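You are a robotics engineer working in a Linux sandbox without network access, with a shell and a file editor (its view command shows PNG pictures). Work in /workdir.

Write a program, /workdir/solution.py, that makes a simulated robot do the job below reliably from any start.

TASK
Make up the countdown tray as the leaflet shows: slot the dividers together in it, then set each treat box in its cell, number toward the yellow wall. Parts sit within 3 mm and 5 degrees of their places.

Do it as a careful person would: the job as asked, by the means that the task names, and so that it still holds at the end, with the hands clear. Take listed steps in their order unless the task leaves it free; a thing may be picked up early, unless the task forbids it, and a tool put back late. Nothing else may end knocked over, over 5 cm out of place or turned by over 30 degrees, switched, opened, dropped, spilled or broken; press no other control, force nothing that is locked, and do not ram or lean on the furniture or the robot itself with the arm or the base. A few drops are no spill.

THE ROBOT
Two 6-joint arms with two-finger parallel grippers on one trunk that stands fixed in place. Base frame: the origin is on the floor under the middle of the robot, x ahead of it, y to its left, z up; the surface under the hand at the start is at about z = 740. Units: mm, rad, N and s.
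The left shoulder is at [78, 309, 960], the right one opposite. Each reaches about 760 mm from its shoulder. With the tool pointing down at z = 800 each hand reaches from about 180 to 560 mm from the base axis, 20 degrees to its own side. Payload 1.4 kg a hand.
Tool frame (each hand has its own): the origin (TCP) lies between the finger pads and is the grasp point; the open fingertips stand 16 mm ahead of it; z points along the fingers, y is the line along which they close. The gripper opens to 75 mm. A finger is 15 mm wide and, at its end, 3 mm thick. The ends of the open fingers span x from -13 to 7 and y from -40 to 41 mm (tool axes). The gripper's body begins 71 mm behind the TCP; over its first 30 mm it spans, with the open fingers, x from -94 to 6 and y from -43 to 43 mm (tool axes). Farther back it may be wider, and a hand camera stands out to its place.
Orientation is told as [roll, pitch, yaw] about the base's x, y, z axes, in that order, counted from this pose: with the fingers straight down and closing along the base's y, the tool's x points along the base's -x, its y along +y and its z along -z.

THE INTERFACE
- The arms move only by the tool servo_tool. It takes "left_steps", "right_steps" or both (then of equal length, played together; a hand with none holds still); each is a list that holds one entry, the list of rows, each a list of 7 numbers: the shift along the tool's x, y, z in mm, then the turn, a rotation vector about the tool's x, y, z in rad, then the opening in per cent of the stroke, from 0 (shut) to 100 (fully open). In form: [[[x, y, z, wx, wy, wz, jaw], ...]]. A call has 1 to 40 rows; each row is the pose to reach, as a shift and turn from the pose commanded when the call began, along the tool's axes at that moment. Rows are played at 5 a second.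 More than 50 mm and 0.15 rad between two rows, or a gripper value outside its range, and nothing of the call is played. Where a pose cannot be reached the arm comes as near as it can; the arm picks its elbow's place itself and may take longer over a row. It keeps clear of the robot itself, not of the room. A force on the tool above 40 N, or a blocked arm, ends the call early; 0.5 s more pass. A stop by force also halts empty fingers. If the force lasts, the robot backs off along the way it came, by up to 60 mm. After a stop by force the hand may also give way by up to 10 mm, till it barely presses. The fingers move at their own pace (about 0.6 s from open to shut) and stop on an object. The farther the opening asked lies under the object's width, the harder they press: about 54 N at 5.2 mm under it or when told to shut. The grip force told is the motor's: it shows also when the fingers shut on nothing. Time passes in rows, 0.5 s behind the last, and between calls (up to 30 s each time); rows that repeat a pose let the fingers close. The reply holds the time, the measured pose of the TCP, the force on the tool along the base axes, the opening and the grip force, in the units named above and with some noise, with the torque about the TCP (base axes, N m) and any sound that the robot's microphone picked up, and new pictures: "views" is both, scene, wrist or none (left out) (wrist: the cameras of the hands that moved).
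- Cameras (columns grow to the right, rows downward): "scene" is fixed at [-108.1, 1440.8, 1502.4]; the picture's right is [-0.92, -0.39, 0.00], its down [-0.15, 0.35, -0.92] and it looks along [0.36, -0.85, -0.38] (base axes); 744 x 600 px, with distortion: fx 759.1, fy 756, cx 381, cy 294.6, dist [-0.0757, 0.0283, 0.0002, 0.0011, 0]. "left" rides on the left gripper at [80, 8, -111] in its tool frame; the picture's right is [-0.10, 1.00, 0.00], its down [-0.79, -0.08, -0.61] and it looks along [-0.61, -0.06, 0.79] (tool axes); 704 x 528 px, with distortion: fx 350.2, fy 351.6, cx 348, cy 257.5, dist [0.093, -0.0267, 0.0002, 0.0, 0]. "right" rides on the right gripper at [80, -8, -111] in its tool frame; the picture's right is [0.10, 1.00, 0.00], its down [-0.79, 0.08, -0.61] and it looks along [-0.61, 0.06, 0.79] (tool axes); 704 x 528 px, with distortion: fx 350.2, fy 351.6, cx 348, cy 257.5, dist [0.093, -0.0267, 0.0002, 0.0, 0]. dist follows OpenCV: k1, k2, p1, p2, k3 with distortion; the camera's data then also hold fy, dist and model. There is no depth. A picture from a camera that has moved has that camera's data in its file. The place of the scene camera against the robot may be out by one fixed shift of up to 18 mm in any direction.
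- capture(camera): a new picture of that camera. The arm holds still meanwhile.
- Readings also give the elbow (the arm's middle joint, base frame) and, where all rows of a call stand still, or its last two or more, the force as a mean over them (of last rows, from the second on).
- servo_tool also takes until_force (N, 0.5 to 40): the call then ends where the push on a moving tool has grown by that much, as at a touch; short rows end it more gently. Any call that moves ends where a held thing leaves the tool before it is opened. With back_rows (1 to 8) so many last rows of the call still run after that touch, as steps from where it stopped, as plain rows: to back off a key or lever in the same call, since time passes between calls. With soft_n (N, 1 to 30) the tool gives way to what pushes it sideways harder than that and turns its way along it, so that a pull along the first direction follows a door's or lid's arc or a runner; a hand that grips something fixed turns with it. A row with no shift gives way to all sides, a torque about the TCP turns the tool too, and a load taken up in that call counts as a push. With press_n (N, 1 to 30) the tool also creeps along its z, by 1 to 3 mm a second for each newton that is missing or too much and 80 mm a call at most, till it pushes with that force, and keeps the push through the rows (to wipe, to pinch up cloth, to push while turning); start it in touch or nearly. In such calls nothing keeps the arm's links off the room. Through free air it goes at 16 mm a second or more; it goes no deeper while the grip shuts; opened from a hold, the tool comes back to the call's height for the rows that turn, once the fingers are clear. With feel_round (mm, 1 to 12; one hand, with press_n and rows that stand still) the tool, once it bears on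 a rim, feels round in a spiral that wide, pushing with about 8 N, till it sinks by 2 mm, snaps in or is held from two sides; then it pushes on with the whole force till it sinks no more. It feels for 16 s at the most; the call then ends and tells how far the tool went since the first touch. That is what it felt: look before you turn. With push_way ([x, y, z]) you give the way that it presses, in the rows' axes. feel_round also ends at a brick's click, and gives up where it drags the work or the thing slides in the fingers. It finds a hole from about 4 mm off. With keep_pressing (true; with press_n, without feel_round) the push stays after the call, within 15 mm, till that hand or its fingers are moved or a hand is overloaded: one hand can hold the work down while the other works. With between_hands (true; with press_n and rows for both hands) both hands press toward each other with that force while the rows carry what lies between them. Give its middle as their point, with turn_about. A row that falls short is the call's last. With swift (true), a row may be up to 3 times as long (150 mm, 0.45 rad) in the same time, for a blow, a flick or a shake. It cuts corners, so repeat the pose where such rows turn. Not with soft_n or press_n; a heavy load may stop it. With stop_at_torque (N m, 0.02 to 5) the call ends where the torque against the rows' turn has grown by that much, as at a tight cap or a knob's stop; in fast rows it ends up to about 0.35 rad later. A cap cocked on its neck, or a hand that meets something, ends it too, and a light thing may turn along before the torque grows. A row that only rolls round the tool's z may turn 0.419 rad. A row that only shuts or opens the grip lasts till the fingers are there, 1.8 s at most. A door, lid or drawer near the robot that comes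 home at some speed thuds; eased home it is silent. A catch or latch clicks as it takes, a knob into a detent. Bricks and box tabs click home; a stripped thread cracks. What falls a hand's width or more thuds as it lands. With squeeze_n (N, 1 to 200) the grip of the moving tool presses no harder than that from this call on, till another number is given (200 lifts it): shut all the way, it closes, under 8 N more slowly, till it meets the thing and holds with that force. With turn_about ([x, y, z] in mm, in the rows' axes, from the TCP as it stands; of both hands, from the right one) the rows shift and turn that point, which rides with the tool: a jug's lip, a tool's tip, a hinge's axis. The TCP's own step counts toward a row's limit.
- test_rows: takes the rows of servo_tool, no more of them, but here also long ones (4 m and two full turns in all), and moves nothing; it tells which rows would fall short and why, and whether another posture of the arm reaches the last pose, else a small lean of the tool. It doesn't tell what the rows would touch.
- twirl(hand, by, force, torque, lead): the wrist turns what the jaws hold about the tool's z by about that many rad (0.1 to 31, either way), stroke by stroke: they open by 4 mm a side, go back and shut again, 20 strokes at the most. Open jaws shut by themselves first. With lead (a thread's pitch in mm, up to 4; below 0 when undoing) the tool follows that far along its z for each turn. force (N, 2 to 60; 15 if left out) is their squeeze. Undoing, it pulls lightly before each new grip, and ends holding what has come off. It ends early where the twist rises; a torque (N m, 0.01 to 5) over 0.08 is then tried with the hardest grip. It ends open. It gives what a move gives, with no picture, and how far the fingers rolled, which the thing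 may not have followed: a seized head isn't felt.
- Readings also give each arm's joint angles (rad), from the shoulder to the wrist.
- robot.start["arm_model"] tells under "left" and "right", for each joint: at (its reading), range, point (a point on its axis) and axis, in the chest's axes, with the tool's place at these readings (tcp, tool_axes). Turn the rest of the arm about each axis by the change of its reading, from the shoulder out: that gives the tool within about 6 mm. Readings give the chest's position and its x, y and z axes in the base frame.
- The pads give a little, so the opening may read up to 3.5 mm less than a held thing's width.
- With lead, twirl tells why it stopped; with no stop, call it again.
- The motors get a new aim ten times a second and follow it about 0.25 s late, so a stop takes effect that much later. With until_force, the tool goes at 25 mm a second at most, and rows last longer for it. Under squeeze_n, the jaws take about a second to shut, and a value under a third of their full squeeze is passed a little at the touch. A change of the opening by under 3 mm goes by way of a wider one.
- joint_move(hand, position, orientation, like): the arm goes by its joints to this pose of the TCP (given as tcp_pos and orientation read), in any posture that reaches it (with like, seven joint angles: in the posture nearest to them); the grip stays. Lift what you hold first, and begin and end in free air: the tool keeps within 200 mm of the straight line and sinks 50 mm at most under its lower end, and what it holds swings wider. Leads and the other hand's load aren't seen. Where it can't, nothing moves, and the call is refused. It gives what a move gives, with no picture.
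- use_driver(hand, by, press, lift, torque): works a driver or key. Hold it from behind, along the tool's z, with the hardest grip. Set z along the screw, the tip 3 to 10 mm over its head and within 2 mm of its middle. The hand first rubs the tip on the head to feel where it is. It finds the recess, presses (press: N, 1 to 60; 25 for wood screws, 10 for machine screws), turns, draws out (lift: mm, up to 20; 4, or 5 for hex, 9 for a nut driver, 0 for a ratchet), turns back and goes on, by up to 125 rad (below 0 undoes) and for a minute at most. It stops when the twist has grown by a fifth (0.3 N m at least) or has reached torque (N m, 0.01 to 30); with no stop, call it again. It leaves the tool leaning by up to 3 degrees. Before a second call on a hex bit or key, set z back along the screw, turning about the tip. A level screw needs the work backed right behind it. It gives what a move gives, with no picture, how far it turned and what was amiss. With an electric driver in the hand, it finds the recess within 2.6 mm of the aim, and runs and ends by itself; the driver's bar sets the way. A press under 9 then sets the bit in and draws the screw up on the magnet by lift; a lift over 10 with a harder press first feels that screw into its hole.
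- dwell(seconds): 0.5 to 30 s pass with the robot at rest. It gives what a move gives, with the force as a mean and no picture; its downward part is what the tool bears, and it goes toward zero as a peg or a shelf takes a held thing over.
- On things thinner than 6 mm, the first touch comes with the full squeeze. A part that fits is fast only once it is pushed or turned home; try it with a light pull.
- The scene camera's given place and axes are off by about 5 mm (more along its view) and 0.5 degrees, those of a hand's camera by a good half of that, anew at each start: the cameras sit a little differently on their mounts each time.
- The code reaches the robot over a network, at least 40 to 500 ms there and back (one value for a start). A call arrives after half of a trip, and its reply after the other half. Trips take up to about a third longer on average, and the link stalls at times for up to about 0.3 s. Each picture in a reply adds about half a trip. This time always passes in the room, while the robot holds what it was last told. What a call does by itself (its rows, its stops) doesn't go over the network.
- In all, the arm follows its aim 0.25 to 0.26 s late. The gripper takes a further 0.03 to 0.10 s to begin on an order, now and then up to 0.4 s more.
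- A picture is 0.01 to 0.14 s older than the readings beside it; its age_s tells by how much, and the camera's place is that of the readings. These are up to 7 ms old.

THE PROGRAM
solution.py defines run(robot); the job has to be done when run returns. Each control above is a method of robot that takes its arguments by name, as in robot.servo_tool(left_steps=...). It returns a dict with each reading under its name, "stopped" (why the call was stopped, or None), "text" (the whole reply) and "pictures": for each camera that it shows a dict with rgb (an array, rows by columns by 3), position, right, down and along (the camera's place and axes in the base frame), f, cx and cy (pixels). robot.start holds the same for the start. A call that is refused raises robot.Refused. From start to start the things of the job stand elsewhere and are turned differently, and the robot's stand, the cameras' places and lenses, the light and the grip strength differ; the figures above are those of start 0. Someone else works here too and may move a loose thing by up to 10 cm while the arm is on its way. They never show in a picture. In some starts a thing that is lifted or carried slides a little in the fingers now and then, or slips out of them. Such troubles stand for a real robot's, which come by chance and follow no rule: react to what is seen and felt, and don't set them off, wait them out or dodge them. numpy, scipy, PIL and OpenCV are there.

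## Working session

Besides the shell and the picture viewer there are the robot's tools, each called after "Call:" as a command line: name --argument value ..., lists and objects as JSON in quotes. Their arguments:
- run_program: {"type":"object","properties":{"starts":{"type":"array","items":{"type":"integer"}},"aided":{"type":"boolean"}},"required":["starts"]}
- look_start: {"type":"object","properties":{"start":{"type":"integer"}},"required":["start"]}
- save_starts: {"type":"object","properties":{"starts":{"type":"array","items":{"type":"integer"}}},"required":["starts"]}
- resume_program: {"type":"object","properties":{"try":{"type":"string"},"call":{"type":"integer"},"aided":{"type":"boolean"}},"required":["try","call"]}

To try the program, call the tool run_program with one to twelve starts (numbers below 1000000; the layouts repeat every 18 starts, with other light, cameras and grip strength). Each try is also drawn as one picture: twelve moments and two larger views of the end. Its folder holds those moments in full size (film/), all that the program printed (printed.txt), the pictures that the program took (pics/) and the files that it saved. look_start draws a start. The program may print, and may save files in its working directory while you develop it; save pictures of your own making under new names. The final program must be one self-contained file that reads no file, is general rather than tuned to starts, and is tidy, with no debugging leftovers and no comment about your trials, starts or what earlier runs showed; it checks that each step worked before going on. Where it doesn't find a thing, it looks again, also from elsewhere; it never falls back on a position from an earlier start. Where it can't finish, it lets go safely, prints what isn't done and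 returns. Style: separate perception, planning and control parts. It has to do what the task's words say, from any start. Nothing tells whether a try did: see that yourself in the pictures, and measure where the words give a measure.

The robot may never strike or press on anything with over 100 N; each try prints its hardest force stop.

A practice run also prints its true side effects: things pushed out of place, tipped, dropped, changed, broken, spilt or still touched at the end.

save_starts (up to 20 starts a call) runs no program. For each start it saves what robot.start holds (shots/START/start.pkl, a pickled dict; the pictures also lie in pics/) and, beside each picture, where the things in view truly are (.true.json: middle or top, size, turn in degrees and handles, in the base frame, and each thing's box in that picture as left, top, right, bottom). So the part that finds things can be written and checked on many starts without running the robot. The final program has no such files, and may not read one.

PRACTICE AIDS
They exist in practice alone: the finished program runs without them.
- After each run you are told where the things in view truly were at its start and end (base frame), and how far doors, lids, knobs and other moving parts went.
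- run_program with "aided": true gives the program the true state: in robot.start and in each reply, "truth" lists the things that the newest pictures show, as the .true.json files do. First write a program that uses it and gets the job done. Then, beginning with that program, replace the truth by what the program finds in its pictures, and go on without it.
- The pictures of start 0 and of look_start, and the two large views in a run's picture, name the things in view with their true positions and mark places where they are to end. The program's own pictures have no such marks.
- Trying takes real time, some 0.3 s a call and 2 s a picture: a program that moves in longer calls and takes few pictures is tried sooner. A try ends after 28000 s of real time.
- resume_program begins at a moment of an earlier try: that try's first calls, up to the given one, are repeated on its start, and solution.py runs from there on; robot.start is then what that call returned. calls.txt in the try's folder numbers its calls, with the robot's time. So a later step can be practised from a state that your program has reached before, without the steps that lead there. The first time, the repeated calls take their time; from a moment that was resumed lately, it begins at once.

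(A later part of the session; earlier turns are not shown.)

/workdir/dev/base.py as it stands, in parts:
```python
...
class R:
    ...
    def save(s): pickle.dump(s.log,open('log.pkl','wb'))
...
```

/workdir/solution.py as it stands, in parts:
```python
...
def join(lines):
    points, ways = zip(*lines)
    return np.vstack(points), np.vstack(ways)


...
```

Call:
run_program --starts '[156,157,158,159,160,161]'

```text
start 156: the program ran to its end; ended at 606 s after 269 calls; force stops 0; side effects: none; picture: runs/032_start156/film.png
truly, at the start (base frame, mm): black divider middle [480.0, 170.0, 760.0], turned 0.0 degrees; purple divider middle [480.0, 212.0, 760.0], turned 0.0 degrees; black divider middle [480.0, 254.0, 760.0], turned 0.0 degrees; purple divider middle [480.0, 296.0, 760.0], turned 0.0 degrees; orange treat box middle [564.0, -394.0, 775.0], turned 5.0 degrees; white treat box middle [610.0, 419.0, 772.0], turned -134.0 degrees; green treat box middle [633.0, -14.0, 775.0], turned -101.0 degrees; purple treat box middle [232.0, -221.0, 769.0], turned -65.0 degrees; yellow treat box middle [344.0, 252.0, 772.0], turned -174.0 degrees; red treat box middle [441.0, -231.0, 775.0], turned 123.0 degrees; teal treat box middle [476.0, -87.0, 775.0], turned -110.0 degrees; pink treat box middle [375.0, 359.0, 775.0], turned -8.0 degrees; black treat box middle [532.0, -207.0, 775.0], turned -85.0 degrees; countdown tray middle [480.0, 45.0, 762.0], turned -90.0 degrees; countdown project board middle [515.0, -5.0, 747.0], turned -90.0 degrees
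truly, at the end (base frame, mm): black divider middle [507.0, 46.0, 764.0], turned -90.0 degrees; purple divider middle [480.0, 19.0, 764.0], turned 0.0 degrees; black divider middle [454.0, 45.0, 764.0], turned -90.0 degrees; purple divider middle [480.0, 72.0, 764.0], turned 0.0 degrees; orange treat box middle [533.0, 98.0, 779.0], turned -90.0 degrees; white treat box middle [533.0, 45.0, 779.0], turned -90.0 degrees; green treat box middle [535.0, -8.0, 779.0], turned -90.0 degrees; purple treat box middle [480.0, 98.0, 779.0], turned -90.0 degrees; yellow treat box middle [479.0, 45.0, 779.0], turned -90.0 degrees; red treat box middle [482.0, -7.0, 779.0], turned -90.0 degrees; teal treat box middle [427.0, 99.0, 779.0], turned -90.0 degrees; pink treat box middle [428.0, 45.0, 779.0], turned -90.0 degrees; black treat box middle [427.0, -8.0, 779.0], turned -90.0 degrees
The tray is made up.

start 157: the program ran to its end; ended at 738 s after 309 calls; force stops 0; side effects: none; picture: runs/032_start157/film.png
truly, at the start (base frame, mm): black divider middle [530.0, 170.0, 760.0], turned 0.0 degrees; purple divider middle [530.0, 212.0, 760.0], turned 0.0 degrees; black divider middle [530.0, 254.0, 760.0], turned 0.0 degrees; purple divider middle [530.0, 296.0, 760.0], turned 0.0 degrees; orange treat box middle [560.0, -94.0, 775.0], turned 26.0 degrees; white treat box middle [668.0, 62.0, 775.0], turned -104.0 degrees; green treat box middle [471.0, -372.0, 775.0], turned 127.0 degrees; purple treat box middle [391.0, -383.0, 772.0], turned -25.0 degrees; yellow treat box middle [688.0, 282.0, 775.0], turned 156.0 degrees; red treat box middle [434.0, -236.0, 775.0], turned -85.0 degrees; teal treat box middle [522.0, -209.0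, 775.0], turned 105.0 degrees; pink treat box middle [432.0, 354.0, 775.0], turned -113.0 degrees; black treat box middle [694.0, -172.0, 775.0], turned 137.0 degrees; countdown tray middle [530.0, 45.0, 762.0], turned -90.0 degrees; countdown project board middle [565.0, -5.0, 747.0], turned -90.0 degrees
truly, at the end (base frame, mm): black divider middle [557.0, 46.0, 764.0], turned -90.0 degrees; purple divider middle [531.0, 20.0, 764.0], turned 0.0 degrees; black divider middle [504.0, 46.0, 764.0], turned -90.0 degrees; purple divider middle [531.0, 73.0, 764.0], turned 0.0 degrees; orange treat box middle [584.0, 100.0, 779.0], turned -90.0 degrees; white treat box middle [584.0, 46.0, 779.0], turned -91.0 degrees; green treat box middle [584.0, -8.0, 779.0], turned -91.0 degrees; purple treat box middle [531.0, 99.0, 779.0], turned -90.0 degrees; yellow treat box middle [532.0, 46.0, 779.0], turned -90.0 degrees; red treat box middle [531.0, -7.0, 779.0], turned -90.0 degrees; teal treat box middle [478.0, 100.0, 779.0], turned -90.0 degrees; pink treat box middle [478.0, 47.0, 779.0], turned -90.0 degrees; black treat box middle [478.0, -6.0, 779.0], turned -90.0 degrees
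The tray is made up.

start 158: the program ran to its end; ended at 586 s after 247 calls; force stops 0; side effects: none; picture: runs/032_start158/film.png
truly, at the start (base frame, mm): black divider middle [480.0, 70.0, 760.0], turned 0.0 degrees; purple divider middle [480.0, 112.0, 760.0], turned 0.0 degrees; black divider middle [480.0, 154.0, 760.0], turned 0.0 degrees; purple divider middle [480.0, 196.0, 760.0], turned 0.0 degrees; orange treat box middle [488.0, -255.0, 775.0], turned -174.0 degrees; white treat box middle [252.0, 259.0, 769.0], turned -34.0 degrees; green treat box middle [298.0, -237.0, 769.0], turned 159.0 degrees; purple treat box middle [607.0, -241.0, 775.0], turned -22.0 degrees; yellow treat box middle [353.0, 173.0, 773.0], turned -90.0 degrees; red treat box middle [570.0, -335.0, 775.0], turned 114.0 degrees; teal treat box middle [299.0, -412.0, 769.0], turned -76.0 degrees; pink treat box middle [615.0, 127.0, 775.0], turned 55.0 degrees; black treat box middle [409.0, -237.0, 775.0], turned -179.0 degrees; countdown project board middle [515.0, -105.0, 747.0], turned -90.0 degrees; countdown tray middle [480.0, -55.0, 762.0], turned -90.0 degrees
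truly, at the end (base frame, mm): black divider middle [506.0, -55.0, 764.0], turned 90.0 degrees; purple divider middle [480.0, -82.0, 764.0], turned 0.0 degrees; purple divider middle [479.0, -29.0, 764.0], turned 0.0 degrees; orange treat box middle [531.0, -2.0, 779.0], turned -89.0 degrees; white treat box middle [532.0, -55.0, 779.0], turned -90.0 degrees; green treat box middle [532.0, -107.0, 779.0], turned -90.0 degrees; purple treat box middle [479.0, -3.0, 779.0], turned -90.0 degrees; yellow treat box middle [480.0, -55.0, 779.0], turned -90.0 degrees; red treat box middle [480.0, -108.0, 779.0], turned -90.0 degrees; teal treat box middle [426.0, -1.0, 779.0], turned -89.0 degrees; pink treat box middle [425.0, -54.0, 779.0], turned -90.0 degrees; black treat box middle [427.0, -109.0, 779.0], turned -90.0 degrees
The tray is made up.

start 159: the program ran to its end; ended at 668 s after 256 calls; force stops 0; side effects: none; picture: runs/032_start159/film.png
truly, at the start (base frame, mm): black divider middle [480.0, 220.0, 760.0], turned 0.0 degrees; purple divider middle [480.0, 262.0, 760.0], turned 0.0 degrees; black divider middle [480.0, 304.0, 760.0], turned 0.0 degrees; purple divider middle [480.0, 346.0, 760.0], turned 0.0 degrees; orange treat box middle [639.0, -297.0, 775.0], turned -173.0 degrees; white treat box middle [336.0, 155.0, 772.0], turned -14.0 degrees; green treat box middle [463.0, -195.0, 775.0], turned -47.0 degrees; purple treat box middle [373.0, -376.0, 772.0], turned -90.0 degrees; yellow treat box middle [507.0, 518.0, 769.0], turned 61.0 degrees; red treat box middle [585.0, -427.0, 769.0], turned 102.0 degrees; teal treat box middle [547.0, -127.0, 775.0], turned 66.0 degrees; pink treat box middle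 [641.0, 139.0, 775.0], turned 0.0 degrees; black treat box middle [437.0, -334.0, 775.0], turned -102.0 degrees
truly, at the end (base frame, mm): black divider middle [507.0, 96.0, 764.0], turned -90.0 degrees; purple divider middle [481.0, 70.0, 764.0], turned 0.0 degrees; black divider middle [454.0, 96.0, 764.0], turned -90.0 degrees; purple divider middle [481.0, 122.0, 764.0], turned 0.0 degrees; orange treat box middle [534.0, 150.0, 779.0], turned -90.0 degrees; white treat box middle [535.0, 97.0, 779.0], turned -90.0 degrees; green treat box middle [535.0, 43.0, 779.0], turned -90.0 degrees; purple treat box middle [480.0, 150.0, 779.0], turned -90.0 degrees; yellow treat box middle [482.0, 97.0, 779.0], turned -91.0 degrees; red treat box middle [482.0, 44.0, 779.0], turned -90.0 degrees; teal treat box middle [429.0, 150.0, 779.0], turned -90.0 degrees; pink treat box middle [429.0, 95.0, 779.0], turned -90.0 degrees; black treat box middle [427.0, 43.0, 779.0], turned -90.0 degrees
The yellow treat box: the fingers did not close on it.
The tray is made up.

start 160: the program ran to its end; ended at 727 s after 287 calls; force stops 0; side effects: none; picture: runs/032_start160/film.png
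truly, at the start (base frame, mm): black divider middle [530.0, 220.0, 760.0], turned 0.0 degrees; purple divider middle [530.0, 262.0, 760.0], turned 0.0 degrees; black divider middle [530.0, 304.0, 760.0], turned 0.0 degrees; purple divider middle [530.0, 346.0, 760.0], turned 0.0 degrees; orange treat box middle [487.0, -127.0, 775.0], turned 36.0 degrees; white treat box middle [656.0, 332.0, 775.0], turned -166.0 degrees; green treat box middle [502.0, -34.0, 775.0], turned 179.0 degrees; purple treat box middle [613.0, -264.0, 775.0], turned 12.0 degrees; yellow treat box middle [422.0, 428.0, 775.0], turned -23.0 degrees; red treat box middle [702.0, -28.0, 775.0], turned 76.0 degrees; teal treat box middle [609.0, -111.0, 775.0], turned -43.0 degrees; pink treat box middle [581.0, 513.0, 769.0], turned -49.0 degrees; black treat box middle [451.0, -271.0, 775.0], turned -134.0 degrees
truly, at the end (base frame, mm): black divider middle [557.0, 94.0, 764.0], turned -90.0 degrees; purple divider middle [530.0, 67.0, 764.0], turned 0.0 degrees; black divider middle [504.0, 95.0, 764.0], turned -90.0 degrees; purple divider middle [531.0, 120.0, 764.0], turned 0.0 degrees; orange treat box middle [584.0, 147.0, 779.0], turned -91.0 degrees; white treat box middle [582.0, 94.0, 779.0], turned -90.0 degrees; green treat box middle [583.0, 41.0, 779.0], turned -90.0 degrees; purple treat box middle [531.0, 147.0, 779.0], turned -90.0 degrees; yellow treat box middle [532.0, 94.0, 779.0], turned -90.0 degrees; red treat box middle [530.0, 40.0, 779.0], turned -90.0 degrees; teal treat box middle [478.0, 148.0, 779.0], turned -90.0 degrees; pink treat box middle [478.0, 94.0, 779.0], turned -91.0 degrees; black treat box middle [477.0, 41.0, 779.0], turned -90.0 degrees
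The yellow treat box: the left arm stopped short: stopped in row 9 (left hand): the held thing left the tool; the commanded pose is now the measured one.
The tray is made up.

start 161: the program ran to its end; ended at 688 s after 253 calls; force stops 0; side effects: none; picture: runs/032_start161/film.png
truly, at the start (base frame, mm): black divider middle [480.0, 170.0, 760.0], turned 0.0 degrees; purple divider middle [480.0, 212.0, 760.0], turned 0.0 degrees; black divider middle [480.0, 254.0, 760.0], turned 0.0 degrees; purple divider middle [480.0, 296.0, 760.0], turned 0.0 degrees; orange treat box middle [614.0, -24.0, 775.0], turned -123.0 degrees; white treat box middle [370.0, 469.0, 769.0], turned -130.0 degrees; green treat box middle [639.0, -333.0, 775.0], turned 76.0 degrees; purple treat box middle [380.0, -220.0, 775.0], turned 161.0 degrees; yellow treat box middle [651.0, 369.0, 775.0], turned -151.0 degrees; red treat box middle [520.0, -451.0, 769.0], turned 59.0 degrees; teal treat box middle [397.0, -319.0, 775.0], turned -78.0 degrees; pink treat box middle [560.0, 487.0, 769.0], turned -132.0 degrees; black treat box middle [687.0, -464.0, 769.0], turned 123.0 degrees; countdown project board middle [515.0, -5.0, 747.0], turned -90.0 degrees; countdown tray middle [480.0, 45.0, 762.0], turned -90.0 degrees
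truly, at the end (base frame, mm): black divider middle [507.0, 45.0, 764.0], turned -90.0 degrees; purple divider middle [481.0, 19.0, 764.0], turned 0.0 degrees; black divider middle [454.0, 45.0, 764.0], turned -90.0 degrees; purple divider middle [481.0, 72.0, 764.0], turned 0.0 degrees; orange treat box middle [533.0, 98.0, 779.0], turned -90.0 degrees; white treat box middle [533.0, 46.0, 779.0], turned -90.0 degrees; green treat box middle [533.0, -8.0, 779.0], turned -90.0 degrees; purple treat box middle [480.0, 98.0, 779.0], turned -90.0 degrees; yellow treat box middle [480.0, 47.0, 779.0], turned -90.0 degrees; red treat box middle [480.0, -8.0, 779.0], turned -90.0 degrees; teal treat box middle [427.0, 98.0, 779.0], turned -90.0 degrees; pink treat box middle [427.0, 47.0, 779.0], turned -89.0 degrees; black treat box middle [428.0, -8.0, 779.0], turned -90.0 degrees
The teal treat box: the right arm stopped short: stopped in row 9 (right hand): the held thing left the tool; the commanded pose is now the measured one.
The tray is made up.
```

```bash
cd /workdir && md5sum solution.py runs/031_start150/solution.py runs/032_start161/solution.py && python - <<'E'
from PIL import Image, ImageDraw
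import glob,os,re
def pics(d): return sorted(glob.glob(d+'/pics/*.png'))
def caps(d): return [i+1 for i,l in enumerate(open(d+'/calls.txt')) if 'capture' in l]
for d in ['runs/031_start155','runs/032_start158','runs/032_start160','runs/032_start161']:
    P=[os.path.basename(p)[:-4] for p in pics(d)][3:]
    print(d,' '.join(f'{i}:{p[:5]}' for i,p in enumerate(P)))
E
python - <<'E'
import numpy as np
R={
150:((530,195),[(584,248),(583,195),(583,142),(530,249),(531,195),(530,142),(477,249),(478,195),(478,143)],[(557,195),(531,169),(504,195),(530,222)]),
151:((530,95),[(584,148),(586,95),(584,43),(531,149),(532,96),(531,43),(479,149),(476,96),(478,42)],[(558,96),(531,69),(505,96),(531,122)]),
152:((530,-5),[(584,47),(583,-6),(582,-56),(531,49),(529,-6),(530,-59),(478,48),(478,-5),(478,-58)],[(557,-5),(530,-31),(505,-5),(531,21)]),
153:((530,-5),[(585,49),(585,-4),(585,-58),(531,49),(532,-4),(531,-56),(478,49),(479,-3),(477,-57)],[(558,-5),(531,-32),(505,-5),(531,22)]),
154:((480,-5),[(534,47),(534,-5),(534,-58),(481,47),(482,-6),(481,-59),(426,49),(428,-4),(428,-57)],[(508,-5),(481,-31),(454,-5),(481,21)]),
155:((530,-5),[(583,49),(584,-5),(583,-58),(530,48),(530,-3),(531,-57),(477,50),(476,-6),(478,-59)],[None,(530,-32),(504,-5),(530,22)]),
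156:((480,45),[(533,98),(533,45),(535,-8),(480,98),(479,45),(482,-7),(427,99),(428,45),(427,-8)],[(507,46),(480,19),(454,45),(480,72)]),
157:((530,45),[(584,100),(584,46),(584,-8),(531,99),(532,46),(531,-7),(478,100),(478,47),(478,-6)],[(557,46),(531,20),(504,46),(531,73)]),
158:((480,-55),[(531,-2),(532,-55),(532,-107),(479,-3),(480,-55),(480,-108),(426,-1),(425,-54),(427,-109)],[(506,-55),(480,-82),None,(479,-29)]),
159:((480,95),[(534,150),(535,97),(535,43),(480,150),(482,97),(482,44),(429,150),(429,95),(427,43)],[(507,96),(481,70),(454,96),(481,122)]),
160:((530,95),[(584,147),(582,94),(583,41),(531,147),(532,94),(530,40),(478,148),(478,94),(477,41)],[(557,94),(530,67),(504,95),(531,120)]),
161:((480,45),[(533,98),(533,46),(533,-8),(480,98),(480,47),(480,-8),(427,98),(427,47),(428,-8)],[(507,45),(481,19),(454,45),(481,72)])}
D=[(26.5,0),(0,-26.5),(-26.5,0),(0,26.5)];B=[(i*53,j*53) for i in (1,0,-1) for j in (1,0,-1)]
for s,(t,b,d) in R.items():
    c=np.mean([np.subtract(p,q) for p,q in zip(d,D) if p],0);e=np.array(b)-B
    print(s,'tray %.1f'%np.linalg.norm(c-t),'box vs tray %.1f'%np.linalg.norm(e-c,axis=1).max(),'vs start %.1f'%np.linalg.norm(e-t,axis=1).max())
E
```

```text
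a3afa2fcab20a96706ffb94f74b26d2b  solution.py
a3afa2fcab20a96706ffb94f74b26d2b  runs/031_start150/solution.py
a3afa2fcab20a96706ffb94f74b26d2b  runs/032_start161/solution.py
runs/031_start155 0:003_r 1:006_r 2:008_r 3:011_r 4:014_l 5:017_l 6:019_l 7:022_l 8:025_l 9:029_l 10:033_l 11:041_l 12:044_l 13:045_l 14:049_l 15:050_l 16:058_l 17:061_l 18:066_l 19:070_l 20:078_l 21:085_l 22:088_l 23:091_l 24:095_l 25:103_l 26:105_l 27:113_l 28:116_l 29:119_l 30:123_l 31:129_l 32:131_l 33:134_l 34:137_l 35:139_l 36:144_l 37:148_r 38:153_r 39:159_r 40:163_l 41:170_l 42:177_r 43:182_r 44:189_r 45:192_l 46:198_l 47:205_l 48:208_r 49:215_r 50:221_r 51:225_l 52:226_l 53:231_l 54:238_l 55:241_r 56:248_r 57:254_r 58:257_r 59:262_r 60:268_r 61:272_l 62:278_l 63:285_l 64:288_r 65:296_r 66:299_r 67:305_r 68:312_l 69:317_l 70:324_l 71:328_r
runs/032_start158 0:003_r 1:006_r 2:008_r 3:010_r 4:014_l 5:017_l 6:019_l 7:021_l 8:024_r 9:030_r 10:035_r 11:042_r 12:049_r 13:054_l 14:058_l 15:062_l 16:070_l 17:072_l 18:081_l 19:083_l 20:087_l 21:091_l 22:097_l 23:099_l 24:103_l 25:110_l 26:112_l 27:116_l 28:119_l 29:125_l 30:128_l 31:130_l 32:133_l 33:137_l 34:141_l 35:145_r 36:151_r 37:157_r 38:160_r 39:167_r 40:173_r 41:176_r 42:181_r 43:189_r 44:191_r 45:198_r 46:205_r 47:207_r 48:214_r 49:220_r 50:222_r 51:228_r 52:234_r 53:237_r 54:243_r 55:250_r 56:253_l 57:260_l 58:267_l 59:270_r 60:276_r 61:283_r 62:285_r 63:288_r
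runs/032_start160 0:003_r 1:006_r 2:008_r 3:011_r 4:014_l 5:017_l 6:019_l 7:022_l 8:025_l 9:029_l 10:033_l 11:041_l 12:044_l 13:053_l 14:056_l 15:060_l 16:064_l 17:070_l 18:078_l 19:081_l 20:084_l 21:088_l 22:095_l 23:097_l 24:104_l 25:107_l 26:110_l 27:114_l 28:121_l 29:124_l 30:129_l 31:131_l 32:138_l 33:145_l 34:147_l 35:154_l 36:161_l 37:165_r 38:171_r 39:178_l 40:184_l 41:191_l 42:194_r 43:201_r 44:208_l 45:213_l 46:220_l 47:222_l 48:233_l 49:235_l 50:241_l 51:249_l 52:252_r 53:259_r 54:266_l 55:272_l 56:279_l 57:282_r 58:288_r 59:295_r 60:298_l 61:304_l 62:311_l 63:314_r 64:320_r 65:327_r 66:330_l 67:332_l
runs/032_start161 0:003_r 1:006_r 2:008_r 3:011_r 4:014_l 5:017_l 6:019_l 7:022_l 8:025_l 9:029_l 10:033_l 11:038_l 12:041_l 13:043_l 14:053_l 15:056_l 16:060_l 17:064_l 18:069_l 19:077_l 20:080_l 21:083_l 22:087_l 23:092_l 24:100_l 25:102_l 26:106_l 27:109_l 28:114_l 29:118_l 30:122_l 31:126_r 32:133_r 33:139_r 34:145_r 35:152_r 36:156_l 37:160_l 38:167_l 39:171_r 40:176_r 41:183_r 42:185_r 43:186_r 44:194_r 45:202_r 46:206_l 47:212_l 48:219_l 49:222_r 50:227_r 51:233_r 52:235_r 53:242_r 54:248_r 55:252_l 56:258_l 57:265_l 58:268_r 59:280_r 60:282_r 61:287_r 62:294_r 63:297_l
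150 tray 0.6 box vs tray 0.9 vs start 1.4
151 tray 1.5 box vs tray 2.3 vs start 3.0
152 tray 0.8 box vs tray 2.7 vs start 2.2
153 tray 1.2 box vs tray 2.1 vs start 2.8
154 tray 1.0 box vs tray 2.2 vs start 2.2
155 tray 0.2 box vs tray 2.0 vs start 2.0
156 tray 0.6 box vs tray 1.8 vs start 2.2
157 tray 1.5 box vs tray 1.3 vs start 2.2
158 tray 0.6 box vs tray 2.0 vs start 2.2
159 tray 1.2 box vs tray 1.6 vs start 2.8
160 tray 1.1 box vs tray 1.5 vs start 2.2
161 tray 0.8 box vs tray 1.9 vs start 2.0
```

```bash
cd /workdir && python - <<'E'
from PIL import Image, ImageDraw
L=[('031_start155','144_left'),('031_start155','153_right'),('031_start155','328_right'),
   ('032_start158','141_left'),('032_start158','151_right'),('032_start158','288_right'),
   ('032_start160','222_left'),('032_start160','233_left'),('032_start160','332_left'),
   ('032_start161','268_right'),('032_start161','280_right'),('032_start161','297_left')]
w,h=430,322;S=Image.new('RGB',(w*3,h*4))
for i,(d,n) in enumerate(L):
    im=Image.open(f'runs/{d}/pics/{n}.png').convert('RGB').resize((w,h));ImageDraw.Draw(im).text((4,4),d[4:]+' '+n,fill=(255,0,0));S.paste(im,((i%3)*w,(i//3)*h))
S.save('/tmp/last.png')
E
```

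```text
(no output)
```

View /tmp/last.png

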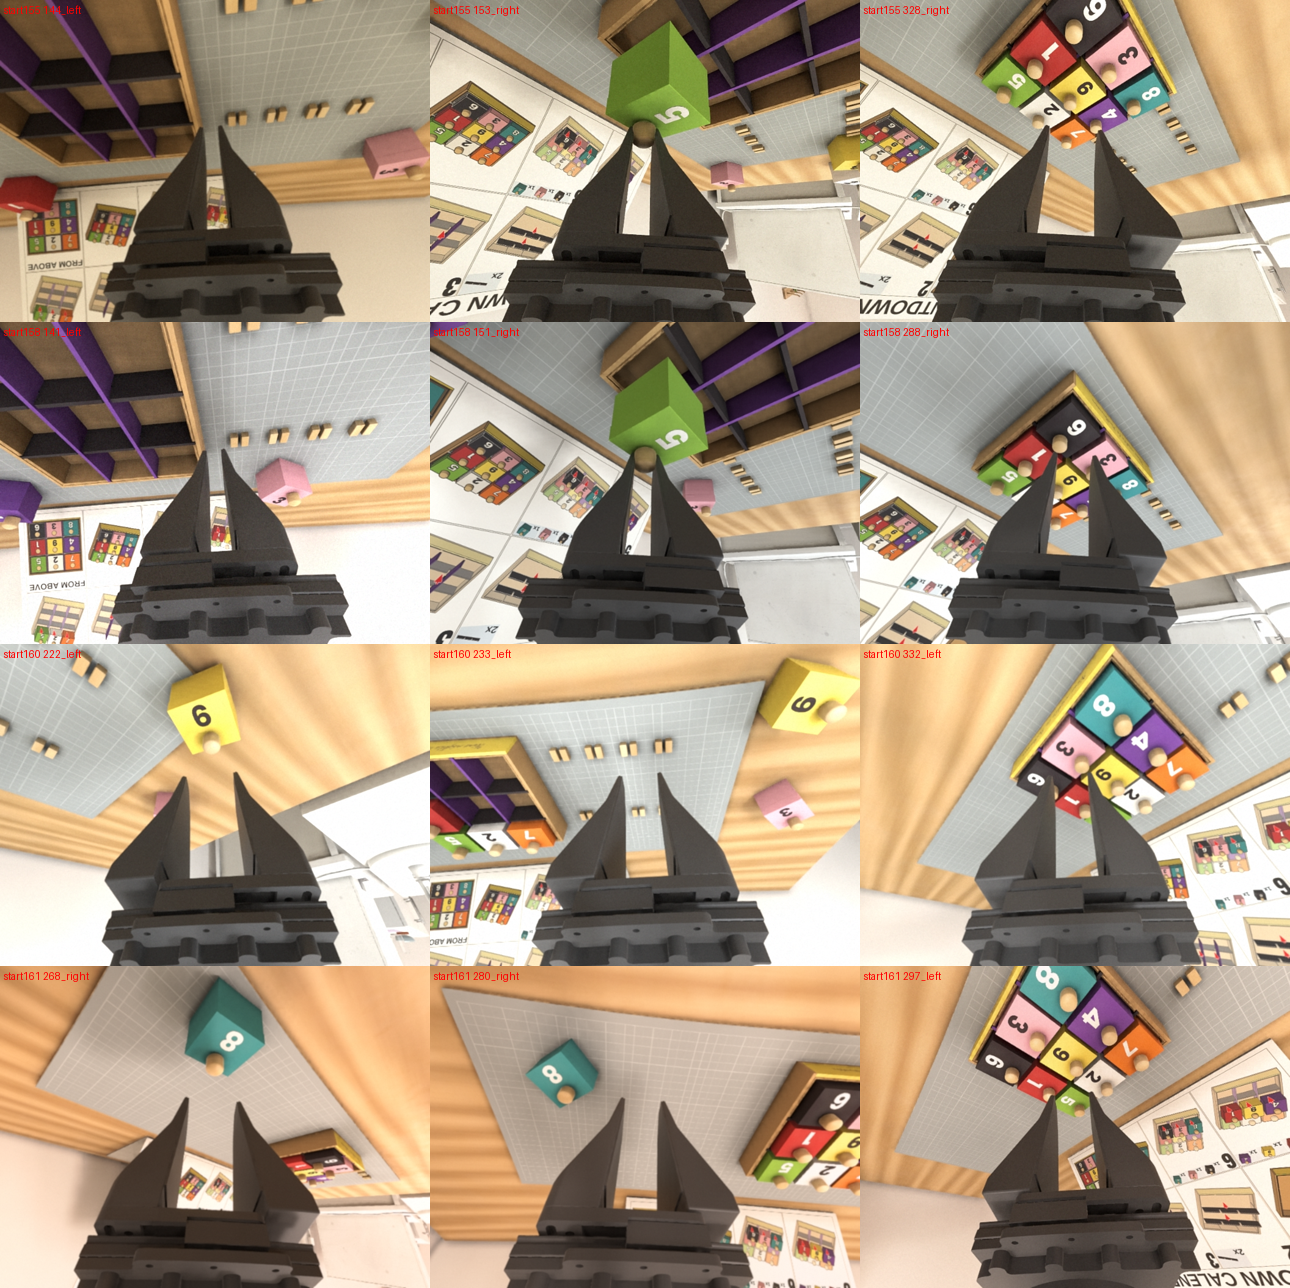

